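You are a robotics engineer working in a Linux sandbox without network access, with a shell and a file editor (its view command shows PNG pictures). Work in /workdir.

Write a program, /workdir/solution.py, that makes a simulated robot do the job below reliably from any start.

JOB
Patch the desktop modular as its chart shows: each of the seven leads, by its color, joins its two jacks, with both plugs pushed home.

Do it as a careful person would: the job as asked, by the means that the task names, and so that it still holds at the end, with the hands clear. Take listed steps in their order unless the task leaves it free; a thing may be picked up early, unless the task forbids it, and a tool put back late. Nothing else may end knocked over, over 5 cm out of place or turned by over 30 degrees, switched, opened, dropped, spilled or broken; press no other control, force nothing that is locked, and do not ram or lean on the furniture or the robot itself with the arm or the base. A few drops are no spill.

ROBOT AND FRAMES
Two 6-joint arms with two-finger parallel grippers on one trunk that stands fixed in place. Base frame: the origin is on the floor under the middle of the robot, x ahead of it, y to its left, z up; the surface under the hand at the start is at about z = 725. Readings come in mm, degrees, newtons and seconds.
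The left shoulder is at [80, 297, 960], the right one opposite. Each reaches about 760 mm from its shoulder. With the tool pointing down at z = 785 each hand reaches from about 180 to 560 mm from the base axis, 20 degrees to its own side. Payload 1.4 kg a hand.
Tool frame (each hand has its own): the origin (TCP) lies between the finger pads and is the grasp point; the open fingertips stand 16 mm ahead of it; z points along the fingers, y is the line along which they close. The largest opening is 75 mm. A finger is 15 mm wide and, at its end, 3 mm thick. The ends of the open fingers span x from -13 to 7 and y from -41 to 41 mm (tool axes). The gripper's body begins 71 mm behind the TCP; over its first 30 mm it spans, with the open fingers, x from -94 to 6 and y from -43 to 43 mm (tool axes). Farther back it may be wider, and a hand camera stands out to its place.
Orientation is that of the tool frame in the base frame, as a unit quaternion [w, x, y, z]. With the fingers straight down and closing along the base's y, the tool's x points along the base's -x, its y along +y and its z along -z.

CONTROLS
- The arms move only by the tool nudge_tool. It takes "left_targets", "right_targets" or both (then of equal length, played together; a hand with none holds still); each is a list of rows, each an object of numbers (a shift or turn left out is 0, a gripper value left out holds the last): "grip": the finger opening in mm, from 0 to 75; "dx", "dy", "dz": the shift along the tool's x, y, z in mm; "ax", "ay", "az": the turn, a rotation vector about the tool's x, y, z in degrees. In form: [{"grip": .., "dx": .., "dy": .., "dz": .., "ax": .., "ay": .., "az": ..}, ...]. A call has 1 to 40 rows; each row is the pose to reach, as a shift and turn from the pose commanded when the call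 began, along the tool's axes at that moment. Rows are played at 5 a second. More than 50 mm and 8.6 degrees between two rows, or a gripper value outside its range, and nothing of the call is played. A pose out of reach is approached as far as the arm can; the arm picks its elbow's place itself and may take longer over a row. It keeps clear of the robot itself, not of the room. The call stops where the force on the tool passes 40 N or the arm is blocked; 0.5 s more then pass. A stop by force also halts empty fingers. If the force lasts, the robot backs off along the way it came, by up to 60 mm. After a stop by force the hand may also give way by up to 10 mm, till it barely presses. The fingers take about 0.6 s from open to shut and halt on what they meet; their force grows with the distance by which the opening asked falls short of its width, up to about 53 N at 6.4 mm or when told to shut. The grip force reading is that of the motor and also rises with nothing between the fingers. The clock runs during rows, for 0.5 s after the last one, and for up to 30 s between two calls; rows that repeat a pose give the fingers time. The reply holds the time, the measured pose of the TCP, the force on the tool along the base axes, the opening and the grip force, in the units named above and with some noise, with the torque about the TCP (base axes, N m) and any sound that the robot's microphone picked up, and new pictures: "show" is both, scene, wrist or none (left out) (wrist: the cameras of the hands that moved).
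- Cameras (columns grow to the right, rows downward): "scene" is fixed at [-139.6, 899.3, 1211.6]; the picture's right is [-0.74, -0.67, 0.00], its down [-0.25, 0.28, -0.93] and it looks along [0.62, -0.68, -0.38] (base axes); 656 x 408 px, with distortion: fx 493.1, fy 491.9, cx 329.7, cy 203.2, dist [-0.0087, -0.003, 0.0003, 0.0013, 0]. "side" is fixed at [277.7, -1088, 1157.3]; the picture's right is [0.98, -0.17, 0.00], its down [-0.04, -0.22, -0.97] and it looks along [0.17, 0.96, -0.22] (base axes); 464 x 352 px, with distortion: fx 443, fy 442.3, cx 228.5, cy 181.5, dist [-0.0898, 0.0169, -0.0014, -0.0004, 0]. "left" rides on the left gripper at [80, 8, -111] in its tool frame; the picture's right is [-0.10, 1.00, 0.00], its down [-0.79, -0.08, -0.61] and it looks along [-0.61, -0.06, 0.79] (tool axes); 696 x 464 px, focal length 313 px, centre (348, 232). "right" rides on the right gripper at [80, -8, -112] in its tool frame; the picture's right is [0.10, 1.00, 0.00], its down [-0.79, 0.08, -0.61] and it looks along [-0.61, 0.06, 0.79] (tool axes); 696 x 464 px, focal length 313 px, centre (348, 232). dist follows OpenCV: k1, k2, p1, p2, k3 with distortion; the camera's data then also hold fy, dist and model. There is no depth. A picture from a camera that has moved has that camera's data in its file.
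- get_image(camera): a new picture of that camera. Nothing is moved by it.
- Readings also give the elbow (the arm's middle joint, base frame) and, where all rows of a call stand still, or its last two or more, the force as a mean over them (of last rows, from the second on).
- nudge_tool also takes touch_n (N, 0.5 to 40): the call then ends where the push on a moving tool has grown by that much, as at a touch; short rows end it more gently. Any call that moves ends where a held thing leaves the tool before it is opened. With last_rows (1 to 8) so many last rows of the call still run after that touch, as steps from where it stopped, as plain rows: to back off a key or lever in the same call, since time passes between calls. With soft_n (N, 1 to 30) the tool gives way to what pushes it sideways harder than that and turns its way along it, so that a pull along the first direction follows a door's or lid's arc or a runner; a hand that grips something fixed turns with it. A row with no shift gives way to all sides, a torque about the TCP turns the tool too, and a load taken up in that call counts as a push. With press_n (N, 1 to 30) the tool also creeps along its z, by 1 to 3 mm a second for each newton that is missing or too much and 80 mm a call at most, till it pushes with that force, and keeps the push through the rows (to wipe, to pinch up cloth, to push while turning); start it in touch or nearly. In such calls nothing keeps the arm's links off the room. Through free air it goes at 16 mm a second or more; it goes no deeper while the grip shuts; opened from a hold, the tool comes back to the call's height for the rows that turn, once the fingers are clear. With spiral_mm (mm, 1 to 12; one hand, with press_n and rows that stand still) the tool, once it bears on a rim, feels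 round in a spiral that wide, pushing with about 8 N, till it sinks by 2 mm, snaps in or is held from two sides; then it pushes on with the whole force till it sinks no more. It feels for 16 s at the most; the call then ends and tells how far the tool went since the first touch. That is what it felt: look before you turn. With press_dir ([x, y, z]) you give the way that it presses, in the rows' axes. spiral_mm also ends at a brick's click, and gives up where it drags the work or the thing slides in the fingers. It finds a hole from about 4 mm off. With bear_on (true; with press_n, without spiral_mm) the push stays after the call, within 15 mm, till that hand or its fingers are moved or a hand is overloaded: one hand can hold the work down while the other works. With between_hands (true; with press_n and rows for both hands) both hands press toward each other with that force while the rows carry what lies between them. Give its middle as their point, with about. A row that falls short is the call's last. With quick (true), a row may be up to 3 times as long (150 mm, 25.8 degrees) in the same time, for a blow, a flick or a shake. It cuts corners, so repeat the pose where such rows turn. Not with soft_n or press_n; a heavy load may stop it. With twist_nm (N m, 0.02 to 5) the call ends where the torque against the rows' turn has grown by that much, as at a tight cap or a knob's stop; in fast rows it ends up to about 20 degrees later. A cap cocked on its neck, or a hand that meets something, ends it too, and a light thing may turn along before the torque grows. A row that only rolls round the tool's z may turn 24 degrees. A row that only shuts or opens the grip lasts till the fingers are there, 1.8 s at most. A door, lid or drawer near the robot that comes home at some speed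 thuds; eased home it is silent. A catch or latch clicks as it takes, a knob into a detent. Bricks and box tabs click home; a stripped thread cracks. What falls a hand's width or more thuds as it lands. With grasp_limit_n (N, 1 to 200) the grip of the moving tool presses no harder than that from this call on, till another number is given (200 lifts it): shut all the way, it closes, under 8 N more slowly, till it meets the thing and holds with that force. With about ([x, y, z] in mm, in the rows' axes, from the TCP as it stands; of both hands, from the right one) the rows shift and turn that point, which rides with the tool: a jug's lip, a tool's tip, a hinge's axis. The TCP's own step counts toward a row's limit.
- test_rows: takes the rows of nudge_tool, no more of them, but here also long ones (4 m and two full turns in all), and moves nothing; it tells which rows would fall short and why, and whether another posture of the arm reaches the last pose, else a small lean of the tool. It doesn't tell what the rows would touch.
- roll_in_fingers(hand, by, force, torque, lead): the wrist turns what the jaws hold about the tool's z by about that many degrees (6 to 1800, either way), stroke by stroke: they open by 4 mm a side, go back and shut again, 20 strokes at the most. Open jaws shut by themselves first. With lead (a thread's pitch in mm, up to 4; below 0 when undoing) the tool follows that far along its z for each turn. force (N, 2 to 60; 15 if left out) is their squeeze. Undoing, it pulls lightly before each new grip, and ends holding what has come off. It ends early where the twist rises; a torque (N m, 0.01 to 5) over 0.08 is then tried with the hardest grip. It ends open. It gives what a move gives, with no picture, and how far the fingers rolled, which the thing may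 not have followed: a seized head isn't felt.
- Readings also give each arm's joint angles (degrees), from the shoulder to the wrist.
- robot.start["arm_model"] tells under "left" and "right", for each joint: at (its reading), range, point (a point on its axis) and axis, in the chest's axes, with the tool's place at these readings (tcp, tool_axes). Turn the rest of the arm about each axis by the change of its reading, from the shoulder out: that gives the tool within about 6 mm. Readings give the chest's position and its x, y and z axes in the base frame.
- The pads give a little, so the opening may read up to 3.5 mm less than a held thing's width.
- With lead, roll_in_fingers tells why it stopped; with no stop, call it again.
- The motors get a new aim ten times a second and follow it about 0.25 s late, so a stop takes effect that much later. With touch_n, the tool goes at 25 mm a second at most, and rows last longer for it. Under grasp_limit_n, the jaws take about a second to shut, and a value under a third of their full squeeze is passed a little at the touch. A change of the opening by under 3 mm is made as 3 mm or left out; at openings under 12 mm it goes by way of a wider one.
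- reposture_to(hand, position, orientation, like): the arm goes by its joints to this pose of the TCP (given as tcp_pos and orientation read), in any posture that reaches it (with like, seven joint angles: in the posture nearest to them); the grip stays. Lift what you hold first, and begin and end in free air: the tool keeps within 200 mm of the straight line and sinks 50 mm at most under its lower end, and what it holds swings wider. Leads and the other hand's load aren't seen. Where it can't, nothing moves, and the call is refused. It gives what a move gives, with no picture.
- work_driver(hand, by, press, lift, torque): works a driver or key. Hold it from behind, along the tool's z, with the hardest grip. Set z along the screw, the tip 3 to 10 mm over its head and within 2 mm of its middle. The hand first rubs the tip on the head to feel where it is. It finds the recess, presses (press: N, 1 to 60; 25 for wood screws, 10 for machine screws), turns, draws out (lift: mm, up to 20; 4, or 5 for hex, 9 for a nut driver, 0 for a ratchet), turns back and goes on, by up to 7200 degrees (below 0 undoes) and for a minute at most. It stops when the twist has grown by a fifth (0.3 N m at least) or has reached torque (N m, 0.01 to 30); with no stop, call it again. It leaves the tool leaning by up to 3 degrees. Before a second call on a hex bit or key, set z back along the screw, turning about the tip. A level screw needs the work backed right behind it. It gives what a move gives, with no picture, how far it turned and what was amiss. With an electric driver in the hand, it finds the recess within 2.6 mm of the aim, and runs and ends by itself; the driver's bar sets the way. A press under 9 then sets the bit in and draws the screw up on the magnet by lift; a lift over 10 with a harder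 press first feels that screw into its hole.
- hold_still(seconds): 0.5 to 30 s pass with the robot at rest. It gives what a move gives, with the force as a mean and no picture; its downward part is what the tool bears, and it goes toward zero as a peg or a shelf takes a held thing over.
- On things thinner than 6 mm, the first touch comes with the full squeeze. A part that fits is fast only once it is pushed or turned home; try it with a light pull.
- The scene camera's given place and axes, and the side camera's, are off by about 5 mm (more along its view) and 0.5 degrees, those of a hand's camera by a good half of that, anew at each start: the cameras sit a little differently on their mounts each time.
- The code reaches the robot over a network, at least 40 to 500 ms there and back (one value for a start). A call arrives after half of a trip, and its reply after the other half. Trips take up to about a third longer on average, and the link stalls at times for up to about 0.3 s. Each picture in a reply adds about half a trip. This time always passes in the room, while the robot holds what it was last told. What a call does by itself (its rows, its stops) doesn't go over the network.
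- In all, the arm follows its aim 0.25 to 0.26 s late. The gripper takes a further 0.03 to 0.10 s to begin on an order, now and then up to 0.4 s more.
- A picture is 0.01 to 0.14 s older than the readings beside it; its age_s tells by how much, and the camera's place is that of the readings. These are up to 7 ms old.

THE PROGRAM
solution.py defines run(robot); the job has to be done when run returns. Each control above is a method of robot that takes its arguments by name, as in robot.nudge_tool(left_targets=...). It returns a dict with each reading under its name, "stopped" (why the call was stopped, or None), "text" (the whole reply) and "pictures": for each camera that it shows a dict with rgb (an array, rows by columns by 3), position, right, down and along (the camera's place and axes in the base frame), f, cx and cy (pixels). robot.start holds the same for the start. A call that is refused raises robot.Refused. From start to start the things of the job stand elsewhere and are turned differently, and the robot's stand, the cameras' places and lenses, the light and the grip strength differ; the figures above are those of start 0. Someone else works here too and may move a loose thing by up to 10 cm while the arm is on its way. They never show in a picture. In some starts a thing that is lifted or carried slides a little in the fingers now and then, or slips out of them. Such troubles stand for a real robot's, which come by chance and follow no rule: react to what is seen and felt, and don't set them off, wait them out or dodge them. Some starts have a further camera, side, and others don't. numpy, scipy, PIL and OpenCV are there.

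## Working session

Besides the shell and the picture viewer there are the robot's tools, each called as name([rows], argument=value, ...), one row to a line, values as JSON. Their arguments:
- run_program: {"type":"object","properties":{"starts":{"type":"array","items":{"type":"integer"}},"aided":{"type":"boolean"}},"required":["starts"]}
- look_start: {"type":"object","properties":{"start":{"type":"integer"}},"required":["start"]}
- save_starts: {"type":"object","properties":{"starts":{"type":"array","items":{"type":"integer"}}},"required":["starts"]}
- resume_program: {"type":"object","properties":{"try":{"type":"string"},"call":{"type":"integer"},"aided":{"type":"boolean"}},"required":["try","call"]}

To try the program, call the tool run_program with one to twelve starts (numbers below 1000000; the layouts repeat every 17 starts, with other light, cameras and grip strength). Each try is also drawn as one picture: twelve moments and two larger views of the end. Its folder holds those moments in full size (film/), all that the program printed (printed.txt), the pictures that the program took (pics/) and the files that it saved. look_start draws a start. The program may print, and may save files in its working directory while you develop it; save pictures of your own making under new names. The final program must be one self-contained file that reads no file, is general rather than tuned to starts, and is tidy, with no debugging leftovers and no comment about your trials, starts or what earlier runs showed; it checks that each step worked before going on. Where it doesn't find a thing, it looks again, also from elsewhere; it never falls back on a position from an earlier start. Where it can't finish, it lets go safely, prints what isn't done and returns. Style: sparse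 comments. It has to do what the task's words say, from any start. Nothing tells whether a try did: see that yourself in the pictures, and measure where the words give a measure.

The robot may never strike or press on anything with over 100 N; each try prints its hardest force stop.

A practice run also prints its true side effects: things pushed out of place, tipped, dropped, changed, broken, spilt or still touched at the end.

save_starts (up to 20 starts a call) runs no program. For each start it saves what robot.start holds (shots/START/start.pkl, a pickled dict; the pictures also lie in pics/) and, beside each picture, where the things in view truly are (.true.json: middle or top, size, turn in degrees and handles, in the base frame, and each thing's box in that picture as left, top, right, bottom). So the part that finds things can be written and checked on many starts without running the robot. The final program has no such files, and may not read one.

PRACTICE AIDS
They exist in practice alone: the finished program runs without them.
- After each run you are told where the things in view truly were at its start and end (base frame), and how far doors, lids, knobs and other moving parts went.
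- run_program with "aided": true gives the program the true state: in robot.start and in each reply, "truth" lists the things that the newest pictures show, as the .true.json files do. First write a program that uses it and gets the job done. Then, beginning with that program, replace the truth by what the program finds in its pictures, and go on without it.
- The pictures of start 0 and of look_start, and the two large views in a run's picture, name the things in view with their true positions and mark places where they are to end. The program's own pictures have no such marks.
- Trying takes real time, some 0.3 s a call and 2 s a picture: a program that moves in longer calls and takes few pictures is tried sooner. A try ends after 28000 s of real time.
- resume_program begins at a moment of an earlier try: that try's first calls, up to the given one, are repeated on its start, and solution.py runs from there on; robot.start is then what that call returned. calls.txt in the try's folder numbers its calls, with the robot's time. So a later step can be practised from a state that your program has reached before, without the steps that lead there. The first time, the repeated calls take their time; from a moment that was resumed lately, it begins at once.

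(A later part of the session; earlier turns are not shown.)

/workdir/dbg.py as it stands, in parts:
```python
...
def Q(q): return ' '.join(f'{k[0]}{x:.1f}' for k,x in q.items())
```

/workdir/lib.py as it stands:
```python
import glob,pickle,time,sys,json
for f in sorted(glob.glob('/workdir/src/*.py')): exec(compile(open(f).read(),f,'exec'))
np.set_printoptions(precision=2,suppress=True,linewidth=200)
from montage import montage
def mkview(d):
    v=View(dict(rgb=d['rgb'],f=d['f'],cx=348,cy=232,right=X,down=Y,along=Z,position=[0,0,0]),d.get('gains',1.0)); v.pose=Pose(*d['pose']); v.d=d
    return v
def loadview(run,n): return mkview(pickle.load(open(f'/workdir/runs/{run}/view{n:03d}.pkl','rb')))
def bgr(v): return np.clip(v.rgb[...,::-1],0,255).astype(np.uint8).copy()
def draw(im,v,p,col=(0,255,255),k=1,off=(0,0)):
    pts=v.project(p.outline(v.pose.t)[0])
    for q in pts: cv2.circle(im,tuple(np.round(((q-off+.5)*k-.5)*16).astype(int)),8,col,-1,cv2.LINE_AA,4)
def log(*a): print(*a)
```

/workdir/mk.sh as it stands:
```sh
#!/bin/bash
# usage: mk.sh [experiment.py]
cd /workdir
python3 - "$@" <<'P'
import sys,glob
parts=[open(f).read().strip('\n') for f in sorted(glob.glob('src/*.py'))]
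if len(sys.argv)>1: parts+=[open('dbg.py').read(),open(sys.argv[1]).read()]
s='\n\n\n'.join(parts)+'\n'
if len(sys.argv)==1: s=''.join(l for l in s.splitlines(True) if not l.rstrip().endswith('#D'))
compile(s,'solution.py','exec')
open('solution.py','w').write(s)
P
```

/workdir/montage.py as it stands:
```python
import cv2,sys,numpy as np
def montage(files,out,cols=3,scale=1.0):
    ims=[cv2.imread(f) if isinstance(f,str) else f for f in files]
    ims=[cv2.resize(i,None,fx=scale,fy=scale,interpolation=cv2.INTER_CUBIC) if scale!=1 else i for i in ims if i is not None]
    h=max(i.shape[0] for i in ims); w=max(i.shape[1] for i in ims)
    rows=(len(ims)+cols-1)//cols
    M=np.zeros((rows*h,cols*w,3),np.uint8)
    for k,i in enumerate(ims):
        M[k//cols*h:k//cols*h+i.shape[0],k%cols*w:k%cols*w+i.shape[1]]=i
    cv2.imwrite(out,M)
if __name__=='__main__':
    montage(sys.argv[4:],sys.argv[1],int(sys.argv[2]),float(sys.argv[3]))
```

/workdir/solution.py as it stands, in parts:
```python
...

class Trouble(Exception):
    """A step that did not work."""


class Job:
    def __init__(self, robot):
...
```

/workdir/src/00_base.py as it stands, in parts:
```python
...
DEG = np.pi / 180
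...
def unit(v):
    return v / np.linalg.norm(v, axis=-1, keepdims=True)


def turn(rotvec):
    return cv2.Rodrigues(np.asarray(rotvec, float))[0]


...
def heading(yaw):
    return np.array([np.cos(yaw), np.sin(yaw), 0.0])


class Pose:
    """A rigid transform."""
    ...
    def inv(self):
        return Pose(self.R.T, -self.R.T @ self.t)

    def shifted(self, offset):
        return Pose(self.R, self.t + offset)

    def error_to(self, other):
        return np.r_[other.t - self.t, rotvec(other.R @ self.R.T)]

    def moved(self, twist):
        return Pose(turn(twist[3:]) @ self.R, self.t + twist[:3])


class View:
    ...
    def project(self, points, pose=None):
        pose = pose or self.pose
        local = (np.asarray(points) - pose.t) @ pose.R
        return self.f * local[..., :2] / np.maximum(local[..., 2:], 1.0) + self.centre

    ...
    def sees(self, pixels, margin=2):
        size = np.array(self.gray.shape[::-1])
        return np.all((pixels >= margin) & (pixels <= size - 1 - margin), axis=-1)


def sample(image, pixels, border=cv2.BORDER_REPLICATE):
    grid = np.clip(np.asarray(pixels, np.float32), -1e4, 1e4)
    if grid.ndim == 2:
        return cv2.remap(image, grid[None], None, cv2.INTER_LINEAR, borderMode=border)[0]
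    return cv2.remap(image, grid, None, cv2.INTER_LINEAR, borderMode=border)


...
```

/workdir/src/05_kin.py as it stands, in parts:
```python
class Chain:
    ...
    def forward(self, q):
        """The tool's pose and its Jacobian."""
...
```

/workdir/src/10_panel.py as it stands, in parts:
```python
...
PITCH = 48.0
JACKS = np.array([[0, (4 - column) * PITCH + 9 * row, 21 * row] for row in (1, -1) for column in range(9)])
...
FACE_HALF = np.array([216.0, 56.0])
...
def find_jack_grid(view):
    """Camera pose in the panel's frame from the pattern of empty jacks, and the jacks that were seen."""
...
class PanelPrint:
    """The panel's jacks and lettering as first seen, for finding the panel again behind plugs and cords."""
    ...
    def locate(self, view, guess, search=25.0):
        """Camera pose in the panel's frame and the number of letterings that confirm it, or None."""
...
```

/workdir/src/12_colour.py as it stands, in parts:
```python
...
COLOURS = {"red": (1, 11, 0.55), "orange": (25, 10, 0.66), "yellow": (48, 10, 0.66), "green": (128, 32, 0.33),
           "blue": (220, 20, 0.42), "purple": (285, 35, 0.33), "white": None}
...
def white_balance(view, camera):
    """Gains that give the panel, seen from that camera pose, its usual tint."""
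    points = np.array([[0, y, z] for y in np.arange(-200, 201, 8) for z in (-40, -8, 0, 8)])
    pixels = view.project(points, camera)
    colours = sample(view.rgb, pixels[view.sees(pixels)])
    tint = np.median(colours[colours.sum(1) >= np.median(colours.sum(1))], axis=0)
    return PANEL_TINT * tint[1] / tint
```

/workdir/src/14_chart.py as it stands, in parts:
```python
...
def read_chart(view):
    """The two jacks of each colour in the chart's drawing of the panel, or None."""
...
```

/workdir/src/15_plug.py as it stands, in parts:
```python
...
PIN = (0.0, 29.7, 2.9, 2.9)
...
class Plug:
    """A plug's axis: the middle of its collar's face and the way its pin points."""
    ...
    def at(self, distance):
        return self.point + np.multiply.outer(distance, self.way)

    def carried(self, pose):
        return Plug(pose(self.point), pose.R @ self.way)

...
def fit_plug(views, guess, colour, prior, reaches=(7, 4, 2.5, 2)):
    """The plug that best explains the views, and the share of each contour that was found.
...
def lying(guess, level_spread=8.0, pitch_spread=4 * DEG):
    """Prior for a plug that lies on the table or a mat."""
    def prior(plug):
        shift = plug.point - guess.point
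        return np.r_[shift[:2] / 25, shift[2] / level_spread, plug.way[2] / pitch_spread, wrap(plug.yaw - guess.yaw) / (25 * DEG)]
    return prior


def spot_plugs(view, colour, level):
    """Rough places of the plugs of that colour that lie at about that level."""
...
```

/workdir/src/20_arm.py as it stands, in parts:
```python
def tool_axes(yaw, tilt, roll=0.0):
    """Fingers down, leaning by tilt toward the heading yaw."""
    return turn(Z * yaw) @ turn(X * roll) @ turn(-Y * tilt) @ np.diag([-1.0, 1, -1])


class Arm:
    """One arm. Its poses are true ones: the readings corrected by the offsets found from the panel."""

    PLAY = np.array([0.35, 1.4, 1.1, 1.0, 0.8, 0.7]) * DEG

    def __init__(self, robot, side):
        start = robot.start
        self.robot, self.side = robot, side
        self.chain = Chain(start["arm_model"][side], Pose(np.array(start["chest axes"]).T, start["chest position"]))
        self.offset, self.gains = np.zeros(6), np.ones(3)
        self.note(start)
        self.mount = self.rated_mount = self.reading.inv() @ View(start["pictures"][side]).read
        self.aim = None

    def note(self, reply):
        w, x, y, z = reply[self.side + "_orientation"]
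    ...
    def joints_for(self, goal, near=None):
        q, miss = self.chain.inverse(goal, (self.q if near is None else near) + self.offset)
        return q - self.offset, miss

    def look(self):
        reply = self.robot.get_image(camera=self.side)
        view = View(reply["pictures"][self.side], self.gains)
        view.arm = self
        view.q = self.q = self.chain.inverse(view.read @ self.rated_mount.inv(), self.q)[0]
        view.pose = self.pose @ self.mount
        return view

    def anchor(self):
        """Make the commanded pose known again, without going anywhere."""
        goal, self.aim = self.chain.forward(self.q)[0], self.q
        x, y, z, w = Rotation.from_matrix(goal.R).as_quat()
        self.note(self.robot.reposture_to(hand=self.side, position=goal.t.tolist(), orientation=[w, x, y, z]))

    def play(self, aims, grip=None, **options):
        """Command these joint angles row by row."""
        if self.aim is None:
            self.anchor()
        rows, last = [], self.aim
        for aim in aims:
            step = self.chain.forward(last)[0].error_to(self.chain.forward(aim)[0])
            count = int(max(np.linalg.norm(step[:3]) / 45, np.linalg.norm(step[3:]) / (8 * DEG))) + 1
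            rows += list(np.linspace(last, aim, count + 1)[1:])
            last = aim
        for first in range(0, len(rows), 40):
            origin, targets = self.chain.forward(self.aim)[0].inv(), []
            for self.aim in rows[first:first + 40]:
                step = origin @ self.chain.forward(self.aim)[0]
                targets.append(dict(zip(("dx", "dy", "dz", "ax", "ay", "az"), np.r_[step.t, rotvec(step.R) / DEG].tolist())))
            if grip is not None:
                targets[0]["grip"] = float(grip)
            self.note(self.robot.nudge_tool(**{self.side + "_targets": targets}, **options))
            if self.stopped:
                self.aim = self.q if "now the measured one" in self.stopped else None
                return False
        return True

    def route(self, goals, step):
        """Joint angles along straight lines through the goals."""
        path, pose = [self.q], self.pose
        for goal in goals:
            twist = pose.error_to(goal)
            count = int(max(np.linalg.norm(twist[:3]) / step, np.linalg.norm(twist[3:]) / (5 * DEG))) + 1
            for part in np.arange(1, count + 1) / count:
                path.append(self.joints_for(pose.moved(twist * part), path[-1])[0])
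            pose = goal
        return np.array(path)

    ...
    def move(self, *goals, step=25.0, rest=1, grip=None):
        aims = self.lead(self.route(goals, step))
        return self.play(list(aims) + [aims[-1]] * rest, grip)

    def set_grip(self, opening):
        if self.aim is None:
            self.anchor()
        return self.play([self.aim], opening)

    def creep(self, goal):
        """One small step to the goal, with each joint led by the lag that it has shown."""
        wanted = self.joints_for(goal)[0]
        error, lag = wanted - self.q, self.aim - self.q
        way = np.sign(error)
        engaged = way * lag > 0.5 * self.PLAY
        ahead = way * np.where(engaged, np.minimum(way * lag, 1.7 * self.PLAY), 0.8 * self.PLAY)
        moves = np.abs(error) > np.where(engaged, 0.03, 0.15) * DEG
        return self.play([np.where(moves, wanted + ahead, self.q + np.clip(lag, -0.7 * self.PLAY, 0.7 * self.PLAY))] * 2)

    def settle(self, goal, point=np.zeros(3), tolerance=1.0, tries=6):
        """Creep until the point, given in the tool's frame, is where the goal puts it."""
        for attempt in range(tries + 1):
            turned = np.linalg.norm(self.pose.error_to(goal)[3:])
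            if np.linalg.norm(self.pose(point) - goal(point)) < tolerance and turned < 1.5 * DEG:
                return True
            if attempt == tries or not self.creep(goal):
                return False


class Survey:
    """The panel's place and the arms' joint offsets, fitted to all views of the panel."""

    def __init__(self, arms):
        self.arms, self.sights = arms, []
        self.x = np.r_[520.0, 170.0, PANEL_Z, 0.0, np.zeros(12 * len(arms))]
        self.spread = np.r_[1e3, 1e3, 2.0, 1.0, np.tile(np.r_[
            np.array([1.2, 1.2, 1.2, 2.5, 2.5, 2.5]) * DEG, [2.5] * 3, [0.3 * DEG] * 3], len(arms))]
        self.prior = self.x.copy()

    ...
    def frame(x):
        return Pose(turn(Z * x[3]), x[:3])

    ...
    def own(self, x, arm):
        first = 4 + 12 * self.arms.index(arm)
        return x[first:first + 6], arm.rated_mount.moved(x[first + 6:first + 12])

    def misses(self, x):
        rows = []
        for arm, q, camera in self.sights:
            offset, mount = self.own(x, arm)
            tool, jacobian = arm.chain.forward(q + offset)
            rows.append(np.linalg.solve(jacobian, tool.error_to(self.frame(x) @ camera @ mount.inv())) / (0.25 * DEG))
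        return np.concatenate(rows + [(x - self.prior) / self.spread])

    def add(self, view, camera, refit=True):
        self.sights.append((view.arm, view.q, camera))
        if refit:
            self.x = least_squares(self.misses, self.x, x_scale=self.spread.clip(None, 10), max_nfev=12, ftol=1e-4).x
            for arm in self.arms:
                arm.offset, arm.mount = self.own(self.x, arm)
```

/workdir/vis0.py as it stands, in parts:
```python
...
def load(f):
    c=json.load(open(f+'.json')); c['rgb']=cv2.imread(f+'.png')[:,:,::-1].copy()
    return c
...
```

```bash
cd /workdir; python3 - <<'E'
s=open('src/20_arm.py').read()
s=s.replace('''def tool_axes(''','''class Trouble(Exception):
    """A step that did not work."""


def tool_axes(''')
s=s.replace('''    def look(self):''','''    def slack(self, goal):
        """How far the joints stay from their limits at the goal, below zero if it is out of reach."""
        q, miss = self.joints_for(goal, self.usual)
        room = np.minimum(q - self.chain.limits[:, 0], self.chain.limits[:, 1] - q) - self.MARGIN
        return room.min() if miss < 0.5 else -1.0

    def look(self):''')
s=s.replace('''    PLAY = np.array([0.35, 1.4, 1.1, 1.0, 0.8, 0.7]) * DEG
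''','''    PLAY = np.array([0.35, 1.4, 1.1, 1.0, 0.8, 0.7]) * DEG
    MARGIN = np.array([5, 5, 12, 3, 5, 3]) * DEG
    STIFFNESS = np.array([100, 100, 100, 18, 18, 18]) * 1000.0
''')
s=s.replace('''        self.aim = None

    def note''','''        self.aim, self.usual = None, self.q

    def note''')
s=s.replace('''                path.append(self.joints_for(pose.moved(twist * part), path[-1])[0])
            pose = goal
''','''                q, miss = self.joints_for(pose.moved(twist * part), path[-1])
                path.append(q)
            if miss > 3:
                raise Trouble(f"the {self.side} arm cannot reach its goal")
            pose = goal
''')
s=s.replace('''        return self.play(list(aims) + [aims[-1]] * rest, grip)
''','''        if not self.play(list(aims) + [aims[-1]] * rest, grip):
            raise Trouble(f"the {self.side} arm was stopped: {self.stopped}")

    def travel(self, goal, height=870.0, **options):
        """Go to the goal by way of that height."""
        stops = [pose.shifted(Z * (height - pose.t[2])) for pose in (self.pose, goal) if pose.t[2] < height - 5]
        self.move(*stops, goal, step=35, **options)
''')
s=s.replace('''        return self.play([self.aim], opening)''','''        self.play([self.aim], opening)
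        self.play([self.aim] * 2) if self.aim is not None else None''')
s=s.replace('''        self.play([self.aim], opening)
        self.play([self.aim] * 2) if self.aim is not None else None''','''        self.play([self.aim] * 3, opening)''')
s=s.replace('''    def settle(''','''    def push(self, goal, way, point, force):
        """Hold the goal while the point, given in the tool's frame, presses that way with this force."""
        q = self.joints_for(goal)[0]
        onward = self.joints_for(goal.shifted(3 * way), q)[0] - q
        wrench = force * np.r_[way, np.cross(goal.R @ point, way)]
        spring = self.chain.forward(q + self.offset)[1].T @ wrench / self.STIFFNESS
        return self.play([q + self.PLAY * np.clip(onward / (0.1 * DEG), -1, 1) + spring] * 2)

    def relax(self):
        if self.aim is not None:
            self.play(np.linspace(self.aim, self.q, 4)[1:])

    def settle(''')
s=s.replace('''        wanted = self.joints_for(goal)[0]
        error''','''        if self.aim is None:
            self.anchor()
        wanted = self.joints_for(goal)[0]
        error''')
s=s.replace('''class Survey:''','''FINGERTIPS = np.array([[5, 39.5, 16], [5, -39.5, 16]])


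def find_fingertips(views):
    """Pixels of the open fingers' tips, which stay dark while the ground behind them changes, or None."""
    gray, steps, tips = np.max([view.gray for view in views], axis=0), np.arange(-22, 22.1, 0.25), []
    for centre in views[0].project(FINGERTIPS, views[0].arm.mount):
        patch = sample(gray, centre + np.stack(np.meshgrid(steps, steps), -1))
        dark, light = np.percentile(patch, (4, 60))
        labels, _ = ndimage.label(patch < (dark + light) / 2)
        rows, columns = np.nonzero(labels == np.bincount(labels[-1], minlength=2)[1:].argmax() + 1)
        if light < dark + 25 or not len(rows) or not 0 < rows.min() < 150:
            return None
        tips.append(centre + steps[0] + 0.25 * np.array([columns[rows < rows.min() + 12].mean(), rows.min()]))
    return np.array(tips)


class Survey:''')
s=s.replace('''        self.arms, self.sights = arms, []''','''        self.arms, self.sights, self.tips = arms, [], []''')
s=s.replace('''        return np.concatenate(rows +''','''        rows += [(view.project(FINGERTIPS, self.own(x, view.arm)[1]) - pixels).ravel() / 0.6 for view, pixels in self.tips]
        return np.concatenate(rows +''')
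s=s[:s.index('    def add(self')]+'''    def add(self, view, camera):
        self.sights.append((view.arm, view.q, camera))
        self.refit()

    def refit(self):
        self.x = least_squares(self.misses, self.x, x_scale=self.spread.clip(None, 10), max_nfev=12, ftol=1e-4).x
        for arm in self.arms:
            arm.offset, arm.mount = self.own(self.x, arm)
'''
open('src/20_arm.py','w').write(s)
E
cat > src/30_job.py <<'E'
class Bench:
    """The two arms, and what their cameras tell about the panel, the chart and the loose plugs."""

    def __init__(self, robot):
        self.left, self.right = self.arms = [Arm(robot, "left"), Arm(robot, "right")]
        self.survey = Survey(self.arms)
        self.print, self.active = None, self.right
        self.loose = {colour: [] for colour in COLOURS}
        self.seated = {}

    @property
    def panel(self):
        return self.survey.panel

    @property
    def table(self):
        return self.panel.t[2] - FACE_HALF[1] + 1

    def park(self, arm):
        side = 1 if arm is self.left else -1
        arm.travel(Pose(tool_axes(0, 15 * DEG), [290, side * 440, 960]), 920)

    def use(self, arm):
        if self.active is not arm:
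            self.park(self.active)
            self.active = arm
        return arm

    def facing(self, back, across, height, yaw=0.0, tilt=40.0, roll=0.0):
        """A tool pose before the panel, with angles in degrees."""
        return self.panel @ Pose(tool_axes(yaw * DEG, tilt * DEG, roll * DEG), [-back, across, height - self.panel.t[2]])

    def find_panel(self):
        arm = self.use(self.left)
        for across in (170, 60, 280, 120, 230):
            arm.move(Pose(tool_axes(0, 40 * DEG), [330, across, 930]), step=35, rest=4, grip=0)
            view = arm.look()
            camera, seen = find_jack_grid(view)
            if seen.sum() >= 15:
                break
        else:
            raise Trouble("the synthesizer's panel was not found")
        self.survey.add(view, camera)
        for back, height in ((175, 895), (195, 905), (160, 880), (215, 920)):
            arm.move(self.facing(back, 0, height), rest=4)
            view = arm.look()
            camera, seen = find_jack_grid(view)
            if seen.all():
                break
        else:
            raise Trouble("not all jacks could be seen")
        self.print = PanelPrint(view, camera)
        arm.gains = white_balance(view, camera)
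        self.survey.add(view, camera)

    def sight_panel(self, view, search=12.0):
        """The camera's pose in the panel's frame, or None."""
        found = self.print.locate(view, self.panel.inv() @ view.pose, search)
        return found and found[0]

    def calibrate(self, arm, stations):
        views = []
        for station in stations:
            goal = self.facing(*station)
            if arm.slack(goal) < 0:
                continue
            self.use(arm).move(goal, step=35, rest=4, grip=75)
            view = arm.look()
            views.append(view)
            known = sum(sight[0] is arm for sight in self.survey.sights)
            guess = self.panel.inv() @ view.pose if known else find_jack_grid(view)[0]
            if guess is None:
                continue
            found = [self.print.locate(view, guess.shifted(Y * PITCH * shift)) for shift in (0, 1, -1)]
            if any(found):
                camera = max(filter(None, found), key=lambda match: match[1])[0]
                self.survey.add(view, camera)
                if not known:
                    arm.gains = white_balance(view, camera)
        if sum(sight[0] is arm for sight in self.survey.sights) < 3:
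            raise Trouble(f"the {arm.side} hand's camera did not make out the panel")
        tips = find_fingertips(views)
        if tips is not None:
            self.survey.tips.append((views[0], tips))
            self.survey.refit()
        log('calibrated', arm.side, len(self.survey.sights), tips is not None, self.survey.x[:3], self.survey.x[3] / DEG, arm.offset / DEG, arm.mount.t - arm.rated_mount.t)  #D

    def find_chart(self):
        arm, readings = self.use(self.left), []
        for back, across, height, yaw in ((30, 30, 1010, 0), (10, 0, 1025, 0), (30, 120, 1020, 0), (30, -60, 1020, 0),
                                          (60, 60, 1020, 20), (60, 60, 1020, -20), (100, 0, 1040, 0)):
            goal = self.facing(back, across, height, yaw, 65)
            if arm.slack(goal) > 0:
                arm.travel(goal, 990, rest=3, grip=0)
                reading = read_chart(arm.look())
                if reading and reading in readings:
                    arm.move(self.facing(140, across, 990, 0, 20), step=35)
                    return {jack: colour for colour, jacks in reading.items() for jack in jacks}
                readings.append(reading)
        raise Trouble("the chart could not be read")

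    def prepare(self):
        """Find the panel, calibrate both arms on it and read the chart."""
        self.find_panel()
        self.calibrate(self.left, [(170, 170, 900, -25, 35), (100, 190, 860, 0, 25, 15), (90, 60, 850, 10, 45),
                                   (90, -120, 850, 0, 30, -15), (170, -150, 900, 20, 35)])
        chart = self.find_chart()
        self.look_for(COLOURS, [self.panel([-115, across, 0]) for across in (350, 170)])
        self.calibrate(self.right, [(200, -200, 910, 20, 40), (190, -330, 900, 40, 35), (130, -230, 860, 0, 30, 15),
                                    (110, -170, 860, 20, 45), (160, -120, 890, 0, 25, -15), (220, -60, 920, 10, 40)])
        self.look_for(COLOURS, [self.panel([-115, -310, 0])])
        return chart

    def look_down(self, place, shift=0.0):
        """A view of the table round that place, or None if no arm reaches over it."""
        x, y, _ = self.panel.inv()(place)
        arms = sorted(self.arms, key=lambda arm: abs(place[1] - arm.chain.points[0, 1]) - 200 * (arm is self.active))
        for back, tilt in ((25, 5), (60, 15), (110, 25)):
            goal = self.facing(max(back - x, 70), y + shift, 885, 0, tilt)
            for arm in arms:
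                if arm.slack(goal) > 0:
                    self.use(arm).travel(goal, rest=3, grip=GRIP_OPEN)
                    return arm.look()
        return None

    def plugs_in(self, view, colour):
        """The loose plugs of that colour in the view."""
        taken = [view.project(self.panel(JACKS[jack] - X * (HOME_GAP + 15))) for jack in self.seated]
        plugs = []
        for guess in spot_plugs(view, colour, self.table + 15):
            if any(np.linalg.norm(view.project(guess.at(-15)) - pixel) < 12 for pixel in taken):
                continue
            plug, found = fit_plug([view], guess, colour, lying(guess))
            log('   cand', view.n, colour, self.panel.inv()(plug.point), round(plug.yaw / DEG), Q(found))  #D
            if convincing(found) and all(np.linalg.norm(plug.at(-15) - other.at(-15)) > 10 for other in plugs):
                plug.view = view
                plugs.append(plug)
        return plugs

    def look_for(self, colours, places, shift=0.0):
        """Look at these places, and note the loose plugs of these colours."""
        for place in places:
            view = self.look_down(place, shift)
            for colour in colours if view else ():
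                plugs = self.plugs_in(view, colour)
                self.loose[colour] = plugs + [old for old in self.loose[colour]
                                              if all(np.linalg.norm(old.at(-15) - new.at(-15)) > 22 for new in plugs)]

    def find_plugs(self, colour):
        """Look afresh for the loose plugs of that colour: where they were, then all over the table."""
        wanted = 2 - list(self.seated.values()).count(colour)
        known, self.loose[colour] = [plug.at(-15) for plug in self.loose[colour]], []
        middle = np.mean(known, axis=0) if known else self.panel.t
        table = [self.panel([-back, across, 0]) for back in (110, 240) for across in np.arange(-450, 451, 150)]
        table.sort(key=lambda place: np.linalg.norm(place - middle))
        for place, shift in [(place, shift) for shift in (0, 45) for place in known] + [(place, 0) for place in table]:
            self.look_for([colour], [place], shift)
            if len(self.loose[colour]) >= wanted:
                break
        if not self.loose[colour]:
            raise Trouble(f"no loose {colour} plug was found")
        return self.loose[colour]
E
cat >> src/15_plug.py <<'E'


def convincing(found):
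    return found["barrel"] > 0.6 and found["front"] > 0.4 and found["cone"] + found["rear"] > 0.7
E
cat > src/40_patch.py <<'E'
GRIP_OPEN = 26.0
GRIP_TILT = 36 * DEG
HOME_GAP = 10.5
HELD_AT = -20.0
LOWEST_FINGER_POINT = np.array([5.0, 0, 16])


def grasp_pose(plug, tilt=GRIP_TILT):
    """The tool pose that takes a lying plug by its barrel, with the fingertips just at the ground."""
    axes = tool_axes(plug.yaw, np.clip(tilt + np.arcsin(plug.way[2]), 0, 40 * DEG))
    return Pose(axes, plug.at(-22) - Z * 6.5 - axes @ LOWEST_FINGER_POINT)


class Patcher(Bench):
    """Moves plugs from the table into jacks."""

    def roll_for(self, jack):
        """The lean that keeps the fingers off the plugs in the row above."""
        sides = [JACKS[other, 1] - JACKS[jack, 1] for other in self.seated if JACKS[other, 2] > JACKS[jack, 2]]
        return sum(np.sign(side) * (42 - abs(side)) * DEG for side in sides if abs(side) < PITCH)

    def aimed(self, panel, jack, held, depth):
        """The tool pose that has the held plug's tip that deep in the jack."""
        side = unit(Y - held.way * held.way[1])
        axes = panel.R @ turn(X * self.roll_for(jack)) @ np.array([held.way, side, np.cross(held.way, side)])
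        return Pose(axes, panel(JACKS[jack] + X * depth) - axes @ held.at(PIN[1]))

    def reach_of_jack(self, arm, jack):
        plug = Plug([0, 0, 0], X)
        held = plug.carried(grasp_pose(plug).inv())
        return min(arm.slack(self.aimed(self.panel, jack, held, 35)), arm.slack(self.aimed(self.panel, jack, held, -25).shifted(Z * 80)))

    @staticmethod
    def reach_of_plug(arm, plug, tilt=GRIP_TILT):
        return min(arm.slack(grasp_pose(plug, tilt).shifted(Z * height)) for height in (0, 110))

    def see_held(self, arm, colour, held, view):
        """The plug's place in the fingers, in the tool's frame."""
        if not 9 < arm.width < 16:
            raise Trouble(f"the {colour} plug is not in the fingers")
        guess = held.carried(arm.pose)
        plug, found = fit_plug([view], guess, colour,
                               lambda plug: np.r_[(plug.at(HELD_AT) - guess.at(HELD_AT)) / 1.0, (plug.way - guess.way) / (1.5 * DEG)])
        seen = plug.carried(arm.pose.inv())
        log('  held', view.n, arm.width, 'pred', held.at(HELD_AT), held.at(30), 'seen', seen.at(HELD_AT), seen.at(30), Q(found))  #D
        return seen

    def pick(self, arm, colour, plug, tilt=GRIP_TILT):
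        """Grasp and lift the plug; returns its place in the tool's frame."""
        self.use(arm).travel(grasp_pose(plug, tilt).shifted(Z * 50), 850, rest=3, grip=GRIP_OPEN)
        view = arm.look()
        guess, _ = fit_plug([plug.view, view], plug, colour, lying(plug, 8, 6 * DEG), (14, 8, 4, 2.5, 2))
        plug, found = fit_plug([view], guess, colour, lying(guess, 1.5, 2 * DEG))
        log(' hover', view.n, colour, self.panel.inv()(plug.point), 'yaw', round(plug.yaw / DEG, 1), 'pitch', round(plug.way[2] / DEG, 1), Q(found))  #D
        if not convincing(found):
            raise Trouble(f"the {colour} plug is not where it was seen")
        grasp = grasp_pose(plug, tilt)
        arm.move(grasp.shifted(Z * 16), step=12)
        arm.creep(grasp.shifted(Z * 11))
        arm.settle(grasp.shifted(Z * 6), tolerance=1.5, tries=4)
        log('  above', arm.pose.error_to(grasp)[:3], arm.force)  #D
        for height in (3, 0, -0.5):
            arm.creep(grasp.shifted(Z * height))
            if arm.pose.t[2] < grasp.t[2] + 1:
                break
        log('  down', arm.pose.error_to(grasp)[:3], arm.force)  #D
        arm.set_grip(0)
        log('  closed', arm.width, arm.pose.error_to(grasp)[:3], arm.force)  #D
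        held = plug.carried(arm.pose.inv())
        held = Plug(held.point * [1, 0, 1], held.way * [1, 0, 1])
        self.see_held(arm, colour, held, arm.look())  #D
        if not 9 < arm.width < 16:
            raise Trouble(f"the fingers missed the {colour} plug")
        arm.move(arm.pose.shifted(Z * 30), step=10, rest=0)
        return held

    def insert(self, arm, colour, held, jack):
        """Carry the held plug to the jack and push it in."""
        panel = self.panel
        start, above = arm.pose, self.aimed(panel, jack, held, -35)
        above = above.shifted(Z * (860 - above.t[2]))
        onward = start.moved(start.error_to(above) * 0.2)
        arm.move(onward.shifted(Z * (860 - onward.t[2])), above, self.aimed(panel, jack, held, -24), step=20, rest=2)
        for miss in ((0, 0), (0, 0), (0, 2), (0, -2), (2, 0), (-2, 0), (2, 3), (-2, 3), (2, -3), (-2, -3)):
            for depth in (-20, -16, -13):
                arm.creep(self.aimed(panel, jack, held, depth))
            view = arm.look()
            seen = self.see_held(arm, colour, held, view)
            camera = self.sight_panel(view)
            if camera:
                panel = view.pose @ camera.inv()
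            log('  local', bool(camera), panel(JACKS[jack]) - self.panel(JACKS[jack]))  #D
            held = Plug((held.point + seen.point) / 2, held.way + seen.way)
            if self.push_home(arm, panel.shifted(panel.R @ np.r_[0, miss]), jack, held):
                self.see_held(arm, colour, held, arm.look())  #D
                return
            arm.move(self.aimed(panel, jack, held, -24), step=6)
        raise Trouble(f"the {colour} plug did not go into its jack")

    def push_home(self, arm, panel, jack, held):
        def tip():
            return panel.inv()(arm.pose(held.at(PIN[1]))) - JACKS[jack]

        for depth in (-10, -7.5, -5, -2.5, 0, 2.5):
            arm.creep(self.aimed(panel, jack, held, depth))
            if depth in (-5, -2.5) and np.linalg.norm(tip()[1:]) > 1.2:
                arm.creep(self.aimed(panel, jack, held, depth))
            log('   creep', depth, tip(), arm.force)  #D
        force = 3.0
        for _ in range(30):
            depth = tip()[0]
            if force > (20 if depth > 4 else 8):
                break
            if not arm.push(self.aimed(panel, jack, held, depth + 3 - 0.15 * force), panel.R[:, 0], held.at(HELD_AT), force):
                break
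            log('   push', force, tip(), arm.force)  #D
            force += 3 * (tip()[0] < depth + 1.2)
        arm.relax()
        log('  relaxed', tip(), arm.force)  #D
        return tip()[0] > 8

    def release(self, arm, jack):
        arm.set_grip(GRIP_OPEN - 4)
        pose, ahead = arm.pose, self.panel.R[:, 0]
        up = self.panel.R @ turn(X * self.roll_for(jack))[:, 2]
        arm.move(pose.shifted(20 * up - 14 * ahead), pose.shifted(70 * up - 35 * ahead), step=12, rest=3)

    def gap(self, view, colour, jack):
        """How far that plug's collar stands from the panel, or None if it is not made out."""
        fits = [fit_plug([view], Plug(JACKS[jack] - X * gap, X), colour,
                         lambda plug: np.r_[(plug.point[0] + gap) / 10, (plug.at(10) - JACKS[jack])[1:] / 0.7, plug.way[1:] / 0.03])
                for gap in (HOME_GAP, HOME_GAP + 6, HOME_GAP + 12)]
        plug, found = max(fits, key=lambda fit: sum(fit[1][part] for part in ("barrel", "front", "rear", "cone")))
        log(' GAP', view.n, colour, jack, plug.point - JACKS[jack], Q(found))  #D
        return -plug.point[0] if convincing(found) else None

    def panel_view(self, arm):
        """A new view with its pose in the panel's frame."""
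        view = arm.look()
        view.pose = self.sight_panel(view) or self.panel.inv() @ view.pose
        return view

    def lay_down(self, arm, pose):
        """Lower the fingers from above that pose until they meet the ground, and let go."""
        arm.move(pose.shifted(Z * 24), step=15)
        for height in range(20, -5, -4):
            arm.creep(pose.shifted(Z * height))
            log('   lay', height, arm.pose.error_to(pose)[:3], arm.force)  #D
            if arm.pose.t[2] > pose.t[2] + height + 4.5:
                break
        arm.relax()
        arm.set_grip(GRIP_OPEN)
        arm.move(arm.pose.shifted(Z * 60), step=15)

    def free_place(self, giver, taker, plug):
        """A clear spot near the plug that both arms reach well, as the plug would lie there."""
        view = self.look_down(np.array([self.panel.t[0] - 190, 0, 0]))
        views = [view, self.look_down(np.array([self.panel.t[0] - 270, 0, 0]))]
        footprint = np.array([(x, y, 0) for x in np.arange(-60, 41, 2.5) for y in np.arange(-30, 31, 2.5)])
        options = []
        for back in range(90, 280, 15):
            for y in range(-180, 181, 20):
                place = Plug([self.panel.t[0] - back, y, self.table + 7], X)
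                for view in filter(None, views):
                    pixels = view.project(place.point + footprint)
                    if view.sees(pixels).all() and self.panel.inv()(place.point)[0] < -80:
                        colours = sample(view.smooth, pixels)
                        shades = colours / (colours.sum(1, keepdims=True) + 30)
                        clutter = np.percentile(np.linalg.norm(shades - np.median(shades, axis=0), axis=1), 98)
                        options.append((clutter * 20 + np.linalg.norm(place.point - plug.point) / 300, clutter, place))
        for _, clutter, place in sorted(options, key=lambda option: option[0]):
            turned = [Plug(place.point, heading(yaw * DEG)) for yaw in (-40, 0, 40)]
            if self.reach_of_plug(giver, place) > 0 and all(self.reach_of_plug(taker, other) > 8 * DEG for other in turned):
                log(' place', place.point, self.panel.inv()(place.point), clutter)  #D
                return place
        raise Trouble("there is no free spot that both arms reach")

    def relay(self, colour, plug, taker):
        """Lay the plug where the taker can grasp it."""
        ways = [(arm, tilt * DEG) for tilt in (36, 20, 5) for arm in self.arms if self.reach_of_plug(arm, plug, tilt * DEG) > 0]
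        if not ways:
            raise Trouble(f"no arm reaches the {colour} plug")
        arm, tilt = ways[0]
        place = self.free_place(arm, taker, plug)
        self.pick(arm, colour, plug, tilt)
        goal = grasp_pose(place, tilt)
        arm.travel(goal.shifted(Z * 60), 830)
        self.lay_down(arm, goal)
        place.view = None
        self.loose[colour] = [place] + [other for other in self.loose[colour] if other is not plug]

    def patch(self, colour, jacks):
        """Put one loose plug of that colour into one of these jacks, or bring it nearer to that."""
        plugs = self.find_plugs(colour)
        plug = min(plugs, key=lambda plug: abs(self.panel.inv()(plug.point)[1] - JACKS[jacks, 1].mean()))
        spans = {jack: max(np.linalg.norm(self.panel(JACKS[jack])[:2] - other.point[:2]) for other in plugs) for jack in jacks}
        jack = max(jacks, key=lambda jack: spans[jack] if spans[jack] < 290 else -spans[jack])
        reach = {arm: min(self.reach_of_jack(arm, jack), self.reach_of_plug(arm, plug)) for arm in self.arms}
        arm = max(self.arms, key=lambda arm: min(reach[arm], 20 * DEG) + 5 * DEG * (arm is self.active and reach[arm] > 0))
        log('PATCH', round(arm.reply.get('clock', 0)), colour, jack, arm.side, self.panel.inv()(plug.point), round(plug.yaw / DEG), [round(r / DEG) for r in reach.values()], 'roll', round(self.roll_for(jack) / DEG))  #D
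        if reach[arm] <= 0:
            self.relay(colour, plug, max(self.arms, key=lambda arm: self.reach_of_jack(arm, jack)))
            return
        held = self.pick(arm, colour, plug)
        self.insert(arm, colour, held, jack)
        self.loose[colour] = [other for other in plugs if other is not plug] or [plug]
        self.release(arm, jack)
        self.seated[jack] = colour
        self.gap(self.panel_view(arm), colour, jack)

    def recover(self):
        arm = self.active
        arm.relax()
        if 9 < arm.width < 16:
            self.lay_down(arm, self.facing(170, self.panel.inv()(arm.pose.t)[1], self.table + 16, 0, 36))
        arm.set_grip(GRIP_OPEN)
        arm.move(arm.pose.shifted(Z * max(10, 860 - arm.pose.t[2])), step=15)

    def next_lead(self, chart):
        """The colour to do next and its jacks that may be filled now."""
        def walls_in(jack):
            above = set(self.seated) | {jack}
            return any(lower not in self.seated and {lower - 9, lower - 8} <= above for lower in chart if 9 <= lower < 17)

        def urgency(colour):
            places = [abs(self.panel.inv()(plug.point)[1]) for plug in self.loose[colour]]
            return any(map(walls_in, jacks[colour])), colour not in self.seated.values(), min(places, default=500)

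        jacks = {}
        for jack, colour in chart.items():
            if jack not in self.seated:
                jacks.setdefault(colour, []).append(jack)
        colour = min((colour for colour in jacks if not all(map(walls_in, jacks[colour]))), key=urgency, default=next(iter(jacks)))
        return colour, [jack for jack in jacks[colour] if not walls_in(jack)] or jacks[colour]
E
cat > e8.py <<'E'
def run(robot):
    J=Patcher(robot)
    try:
        chart=J.prepare(); log(chart,{c:len(p) for c,p in J.loose.items()})
        fails=0
        for k in range(24):
            if len(J.seated)==14 or fails>3: break
            try: J.patch(*J.next_lead(chart))
            except Trouble as t:
                log('TROUBLE',t); fails+=1; J.recover()
        J.park(J.active)
        print(len(J.seated),fails)
    except Exception: log(traceback.format_exc()); print('crash')
E
./mk.sh e8.py; python3 - <<'E'
import sys; sys.path.insert(0,'/workdir')
from lib import *
class R: pass
r=R(); r.start=pickle.load(open('shots/0/start.pkl','rb'))
J=Patcher(r)
for P in ((557,199,6),(510,178,-11),(540,126,5.7),(484,268,2.5),(498,64,-4),(541,230,-1.4)):
    J.survey.x[:4]=[P[0],P[1],781,P[2]*DEG]; J.seated={}
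    print(P)
    for A in J.arms: print('  ',[round(J.reach_of_jack(A,j)/DEG) for j in range(18)], [round(A.slack(J.facing(b,a,h,y,65))/DEG) for b,a,h,y in ((30, 30, 1010, 0), (10, 0, 1025, 0), (30, 120, 1020, 0), (30, -60, 1020, 0))])
J.seated={2:'g'}; print(J.roll_for(11)/DEG, (turn(X*J.roll_for(11))[:,2]))
E
```

```text
(557, 199, 6)
   [45, 44, 45, 48, 53, 59, 58, 52, 45, 40, 40, 41, 45, 50, 57, 62, 57, 43] [46, 56, 43, 53]
   [-57, -57, -57, -57, -57, -57, -57, 25, 44, -57, -57, -57, -57, -57, -57, -57, 37, 52] [-57, -57, -57, 21]
(510, 178, -11)
   [51, 46, 42, 40, 40, 42, 46, 51, 59, 44, 39, 36, 35, 36, 38, 43, 49, 57] [37, 44, 42, 42]
   [-57, -57, -57, -57, -57, -57, 22, 34, 43, -57, -57, -57, -57, -57, -57, 36, 46, 52] [-57, -57, -57, -57]
(540, 126, 5.7)
   [39, 41, 44, 50, 57, 57, 51, 44, 24, 34, 37, 41, 47, 55, 60, 57, 44, 10] [50, 52, 42, 45]
   [-57, -57, -57, -57, -57, 28, 48, 55, 60, -57, -57, -57, -57, 7, 40, 54, 60, 61] [25, 28, -57, 46]
(484, 268, 2.5)
   [40, 35, 32, 30, 31, 34, 38, 45, 53, 33, 28, 25, 25, 26, 30, 35, 43, 52] [29, 37, 33, 36]
   [-57, -57, -57, -57, -57, -57, -57, 23, 42, -57, -57, -57, -57, -57, -57, -57, 39, 54] [-57, -57, -57, -57]
(498, 64, -4)
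   [37, 38, 41, 46, 53, 59, 53, 47, 37, 32, 34, 38, 44, 51, 60, 58, 52, 31] [46, 53, 39, 45]
   [-57, -57, -57, 10, 37, 46, 52, 56, 47, -57, -57, -57, 33, 49, 56, 57, 47, 39] [32, 35, -57, 36]
(541, 230, -1.4)
   [52, 48, 45, 44, 45, 48, 53, 59, 58, 46, 42, 40, 39, 41, 45, 50, 57, 62] [41, 49, 44, 48]
   [-57, -57, -57, -57, -57, -57, -57, 14, 42, -57, -57, -57, -57, -57, -57, -57, 34, 54] [-57, -57, -57, -57]
24.0 [ 0.   -0.41  0.91]
```

run_program(starts=[0,16,3,2])

```text
start 0: the program ran to its end; ended at 637 s after 448 calls; force stops 0; side effects: none; picture: runs/009_start0/film.png
truly, at the start (base frame, mm): red synth lead middle [333.0, 568.0, 740.0]; red synth plug middle [457.0, 582.0, 744.0], turned -92.0 degrees; red synth plug middle [456.0, 545.0, 744.0], turned -92.0 degrees; orange synth lead middle [326.0, 346.0, 740.0]; orange synth plug middle [450.0, 360.0, 744.0], turned -92.0 degrees; orange synth plug middle [449.0, 324.0, 744.0], turned -92.0 degrees; yellow synth lead middle [338.0, -194.0, 740.0]; yellow synth plug middle [462.0, -176.0, 744.0], turned -90.0 degrees; yellow synth plug middle [462.0, -213.0, 744.0], turned -90.0 degrees; green synth lead middle [328.0, 420.0, 740.0]; green synth plug middle [452.0, 434.0, 744.0], turned -92.0 degrees; green synth plug middle [451.0, 397.0, 744.0], turned -92.0 degrees; blue synth lead middle [330.0, 493.0, 740.0]; blue synth plug middle [455.0, 508.0, 744.0], turned -92.0 degrees; blue synth plug middle [453.0, 471.0, 744.0], turned -92.0 degrees; purple synth lead middle [338.0, -46.0, 740.0]
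truly, at the end (base frame, mm): red synth lead middle [333.0, 568.0, 740.0]; red synth plug middle [457.0, 582.0, 744.0], turned -92.0 degrees; red synth plug middle [456.0, 545.0, 744.0], turned -92.0 degrees; orange synth lead middle [433.0, 243.0, 742.0]; orange synth plug middle [527.0, 372.0, 759.0], turned -85.0 degrees; orange synth plug middle [548.0, 133.0, 759.0], turned -85.0 degrees; yellow synth lead middle [338.0, -194.0, 740.0]; yellow synth plug middle [462.0, -176.0, 744.0], turned -90.0 degrees; yellow synth plug middle [462.0, -213.0, 744.0], turned -90.0 degrees; green synth lead middle [417.0, 257.0, 755.0]; green synth plug middle [534.0, 294.0, 801.0], turned -85.0 degrees; green synth plug middle [540.0, 228.0, 759.0], turned -85.0 degrees; blue synth lead middle [330.0, 493.0, 740.0]; blue synth plug middle [455.0, 508.0, 744.0], turned -92.0 degrees; blue synth plug middle [453.0, 471.0, 744.0], turned -92.0 degrees; purple synth lead middle [428.0, 94.0, 754.0]
6 4

start 16: the program ran to its end; ended at 401 s after 307 calls; force stops 0; side effects: none; picture: runs/009_start16/film.png
truly, at the start (base frame, mm): red synth lead middle [281.0, 467.0, 740.0]; red synth plug middle [405.0, 488.0, 744.0], turned -89.0 degrees; red synth plug middle [405.0, 450.0, 744.0], turned -89.0 degrees; orange synth lead middle [285.0, 245.0, 740.0]; orange synth plug middle [408.0, 265.0, 744.0], turned -89.0 degrees; orange synth plug middle [409.0, 229.0, 744.0], turned -89.0 degrees; yellow synth lead middle [268.0, -294.0, 740.0]; yellow synth plug middle [392.0, -273.0, 744.0], turned -89.0 degrees; yellow synth plug middle [392.0, -310.0, 744.0], turned -89.0 degrees; green synth lead middle [283.0, 319.0, 740.0]; green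 synth plug middle [407.0, 339.0, 744.0], turned -89.0 degrees; green synth plug middle [408.0, 303.0, 744.0], turned -89.0 degrees; blue synth lead middle [282.0, 393.0, 740.0]; blue synth plug middle [406.0, 414.0, 744.0], turned -89.0 degrees; blue synth plug middle [407.0, 376.0, 744.0], turned -89.0 degrees; purple synth lead middle [266.0, -146.0, 740.0]
truly, at the end (base frame, mm): red synth lead middle [281.0, 467.0, 740.0]; red synth plug middle [405.0, 488.0, 744.0], turned -89.0 degrees; red synth plug middle [405.0, 450.0, 744.0], turned -89.0 degrees; orange synth lead middle [285.0, 245.0, 740.0]; orange synth plug middle [408.0, 265.0, 744.0], turned -89.0 degrees; orange synth plug middle [409.0, 229.0, 744.0], turned -89.0 degrees; yellow synth lead middle [339.0, 50.0, 738.0]; yellow synth plug middle [490.0, 48.0, 759.0], turned -95.0 degrees; yellow synth plug middle [384.0, 69.0, 738.0], turned -41.0 degrees; green synth lead middle [377.0, 146.0, 755.0]; green synth plug middle [498.0, 161.0, 801.0], turned -95.0 degrees; green synth plug middle [493.0, 96.0, 759.0], turned -95.0 degrees; blue synth lead middle [282.0, 393.0, 740.0]; blue synth plug middle [406.0, 414.0, 744.0], turned -89.0 degrees; blue synth plug middle [407.0, 376.0, 744.0], turned -89.0 degrees; purple synth lead middle [366.0, -24.0, 753.0]
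crash

start 3: the program ran to its end; ended at 959 s after 649 calls; force stops 0; side effects: none; picture: runs/009_start3/film.png
truly, at the start (base frame, mm): red synth lead middle [270.0, 649.0, 740.0]; red synth plug middle [393.0, 673.0, 744.0], turned -87.0 degrees; red synth plug middle [395.0, 636.0, 744.0], turned -87.0 degrees; orange synth lead middle [281.0, 427.0, 740.0]; orange synth plug middle [404.0, 452.0, 744.0], turned -87.0 degrees; orange synth plug middle [406.0, 415.0, 744.0], turned -87.0 degrees; yellow synth lead middle [281.0, -85.0, 740.0]; yellow synth plug middle [405.0, -62.0, 744.0], turned -88.0 degrees; yellow synth plug middle [406.0, -99.0, 744.0], turned -88.0 degrees; green synth lead middle [277.0, 501.0, 740.0]; green synth plug middle [400.0, 525.0, 744.0], turned -87.0 degrees; green synth plug middle [402.0, 489.0, 744.0], turned -87.0 degrees; blue synth lead middle [274.0, 575.0, 740.0]; blue synth plug middle [397.0, 600.0, 744.0], turned -87.0 degrees; blue synth plug middle [398.0, 563.0, 744.0], turned -87.0 degrees; purple synth lead middle [276.0, 63.0, 740.0]
truly, at the end (base frame, mm): red synth lead middle [365.0, 405.0, 772.0]; red synth plug middle [477.0, 353.0, 759.0], turned -89.0 degrees; red synth plug middle [472.0, 467.0, 801.0], turned -88.0 degrees; orange synth lead middle [370.0, 325.0, 742.0]; orange synth plug middle [472.0, 448.0, 759.0], turned -87.0 degrees; orange synth plug middle [480.0, 209.0, 759.0], turned -89.0 degrees; yellow synth lead middle [376.0, 338.0, 755.0]; yellow synth plug middle [479.0, 257.0, 759.0], turned -89.0 degrees; yellow synth plug middle [473.0, 418.0, 801.0], turned -87.0 degrees; green synth lead middle [361.0, 351.0, 750.0]; green synth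 plug middle [476.0, 371.0, 801.0], turned -89.0 degrees; green synth plug middle [477.0, 305.0, 759.0], turned -88.0 degrees; blue synth lead middle [377.0, 241.0, 769.0]; blue synth plug middle [482.0, 162.0, 759.0], turned -89.0 degrees; blue synth plug middle [477.0, 323.0, 801.0], turned -88.0 degrees; purple synth lead middle [364.0, 174.0, 752.0]
12 4

start 2: the program ran to its end; ended at 372 s after 290 calls; force stops 0; side effects: none; picture: runs/009_start2/film.png
truly, at the start (base frame, mm): red synth lead middle [328.0, 579.0, 740.0]; red synth plug middle [452.0, 592.0, 744.0], turned -93.0 degrees; red synth plug middle [450.0, 555.0, 744.0], turned -93.0 degrees; orange synth lead middle [317.0, 357.0, 740.0]; orange synth plug middle [442.0, 370.0, 744.0], turned -93.0 degrees; orange synth plug middle [440.0, 333.0, 744.0], turned -93.0 degrees; yellow synth lead middle [325.0, -188.0, 740.0]; yellow synth plug middle [448.0, -164.0, 744.0], turned -87.0 degrees; yellow synth plug middle [449.0, -201.0, 744.0], turned -87.0 degrees; green synth lead middle [320.0, 431.0, 740.0]; green synth plug middle [445.0, 444.0, 744.0], turned -93.0 degrees; green synth plug middle [443.0, 407.0, 744.0], turned -93.0 degrees; blue synth lead middle [324.0, 505.0, 740.0]; blue synth plug middle [449.0, 518.0, 744.0], turned -93.0 degrees; blue synth plug middle [447.0, 481.0, 744.0], turned -93.0 degrees; purple synth lead middle [318.0, -41.0, 740.0]
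truly, at the end (base frame, mm): red synth lead middle [328.0, 579.0, 740.0]; red synth plug middle [452.0, 592.0, 744.0], turned -93.0 degrees; red synth plug middle [450.0, 555.0, 744.0], turned -93.0 degrees; orange synth lead middle [429.0, 181.0, 752.0]; orange synth plug middle [539.0, 76.0, 759.0], turned -84.0 degrees; orange synth plug middle [513.0, 314.0, 759.0], turned -83.0 degrees; yellow synth lead middle [325.0, -188.0, 740.0]; yellow synth plug middle [448.0, -164.0, 744.0], turned -87.0 degrees; yellow synth plug middle [449.0, -201.0, 744.0], turned -87.0 degrees; green synth lead middle [320.0, 431.0, 740.0]; green synth plug middle [445.0, 444.0, 744.0], turned -93.0 degrees; green synth plug middle [443.0, 407.0, 744.0], turned -93.0 degrees; blue synth lead middle [324.0, 505.0, 740.0]; blue synth plug middle [449.0, 518.0, 744.0], turned -93.0 degrees; blue synth plug middle [447.0, 481.0, 744.0], turned -93.0 degrees; purple synth lead middle [429.0, 37.0, 749.0]
5 4
```

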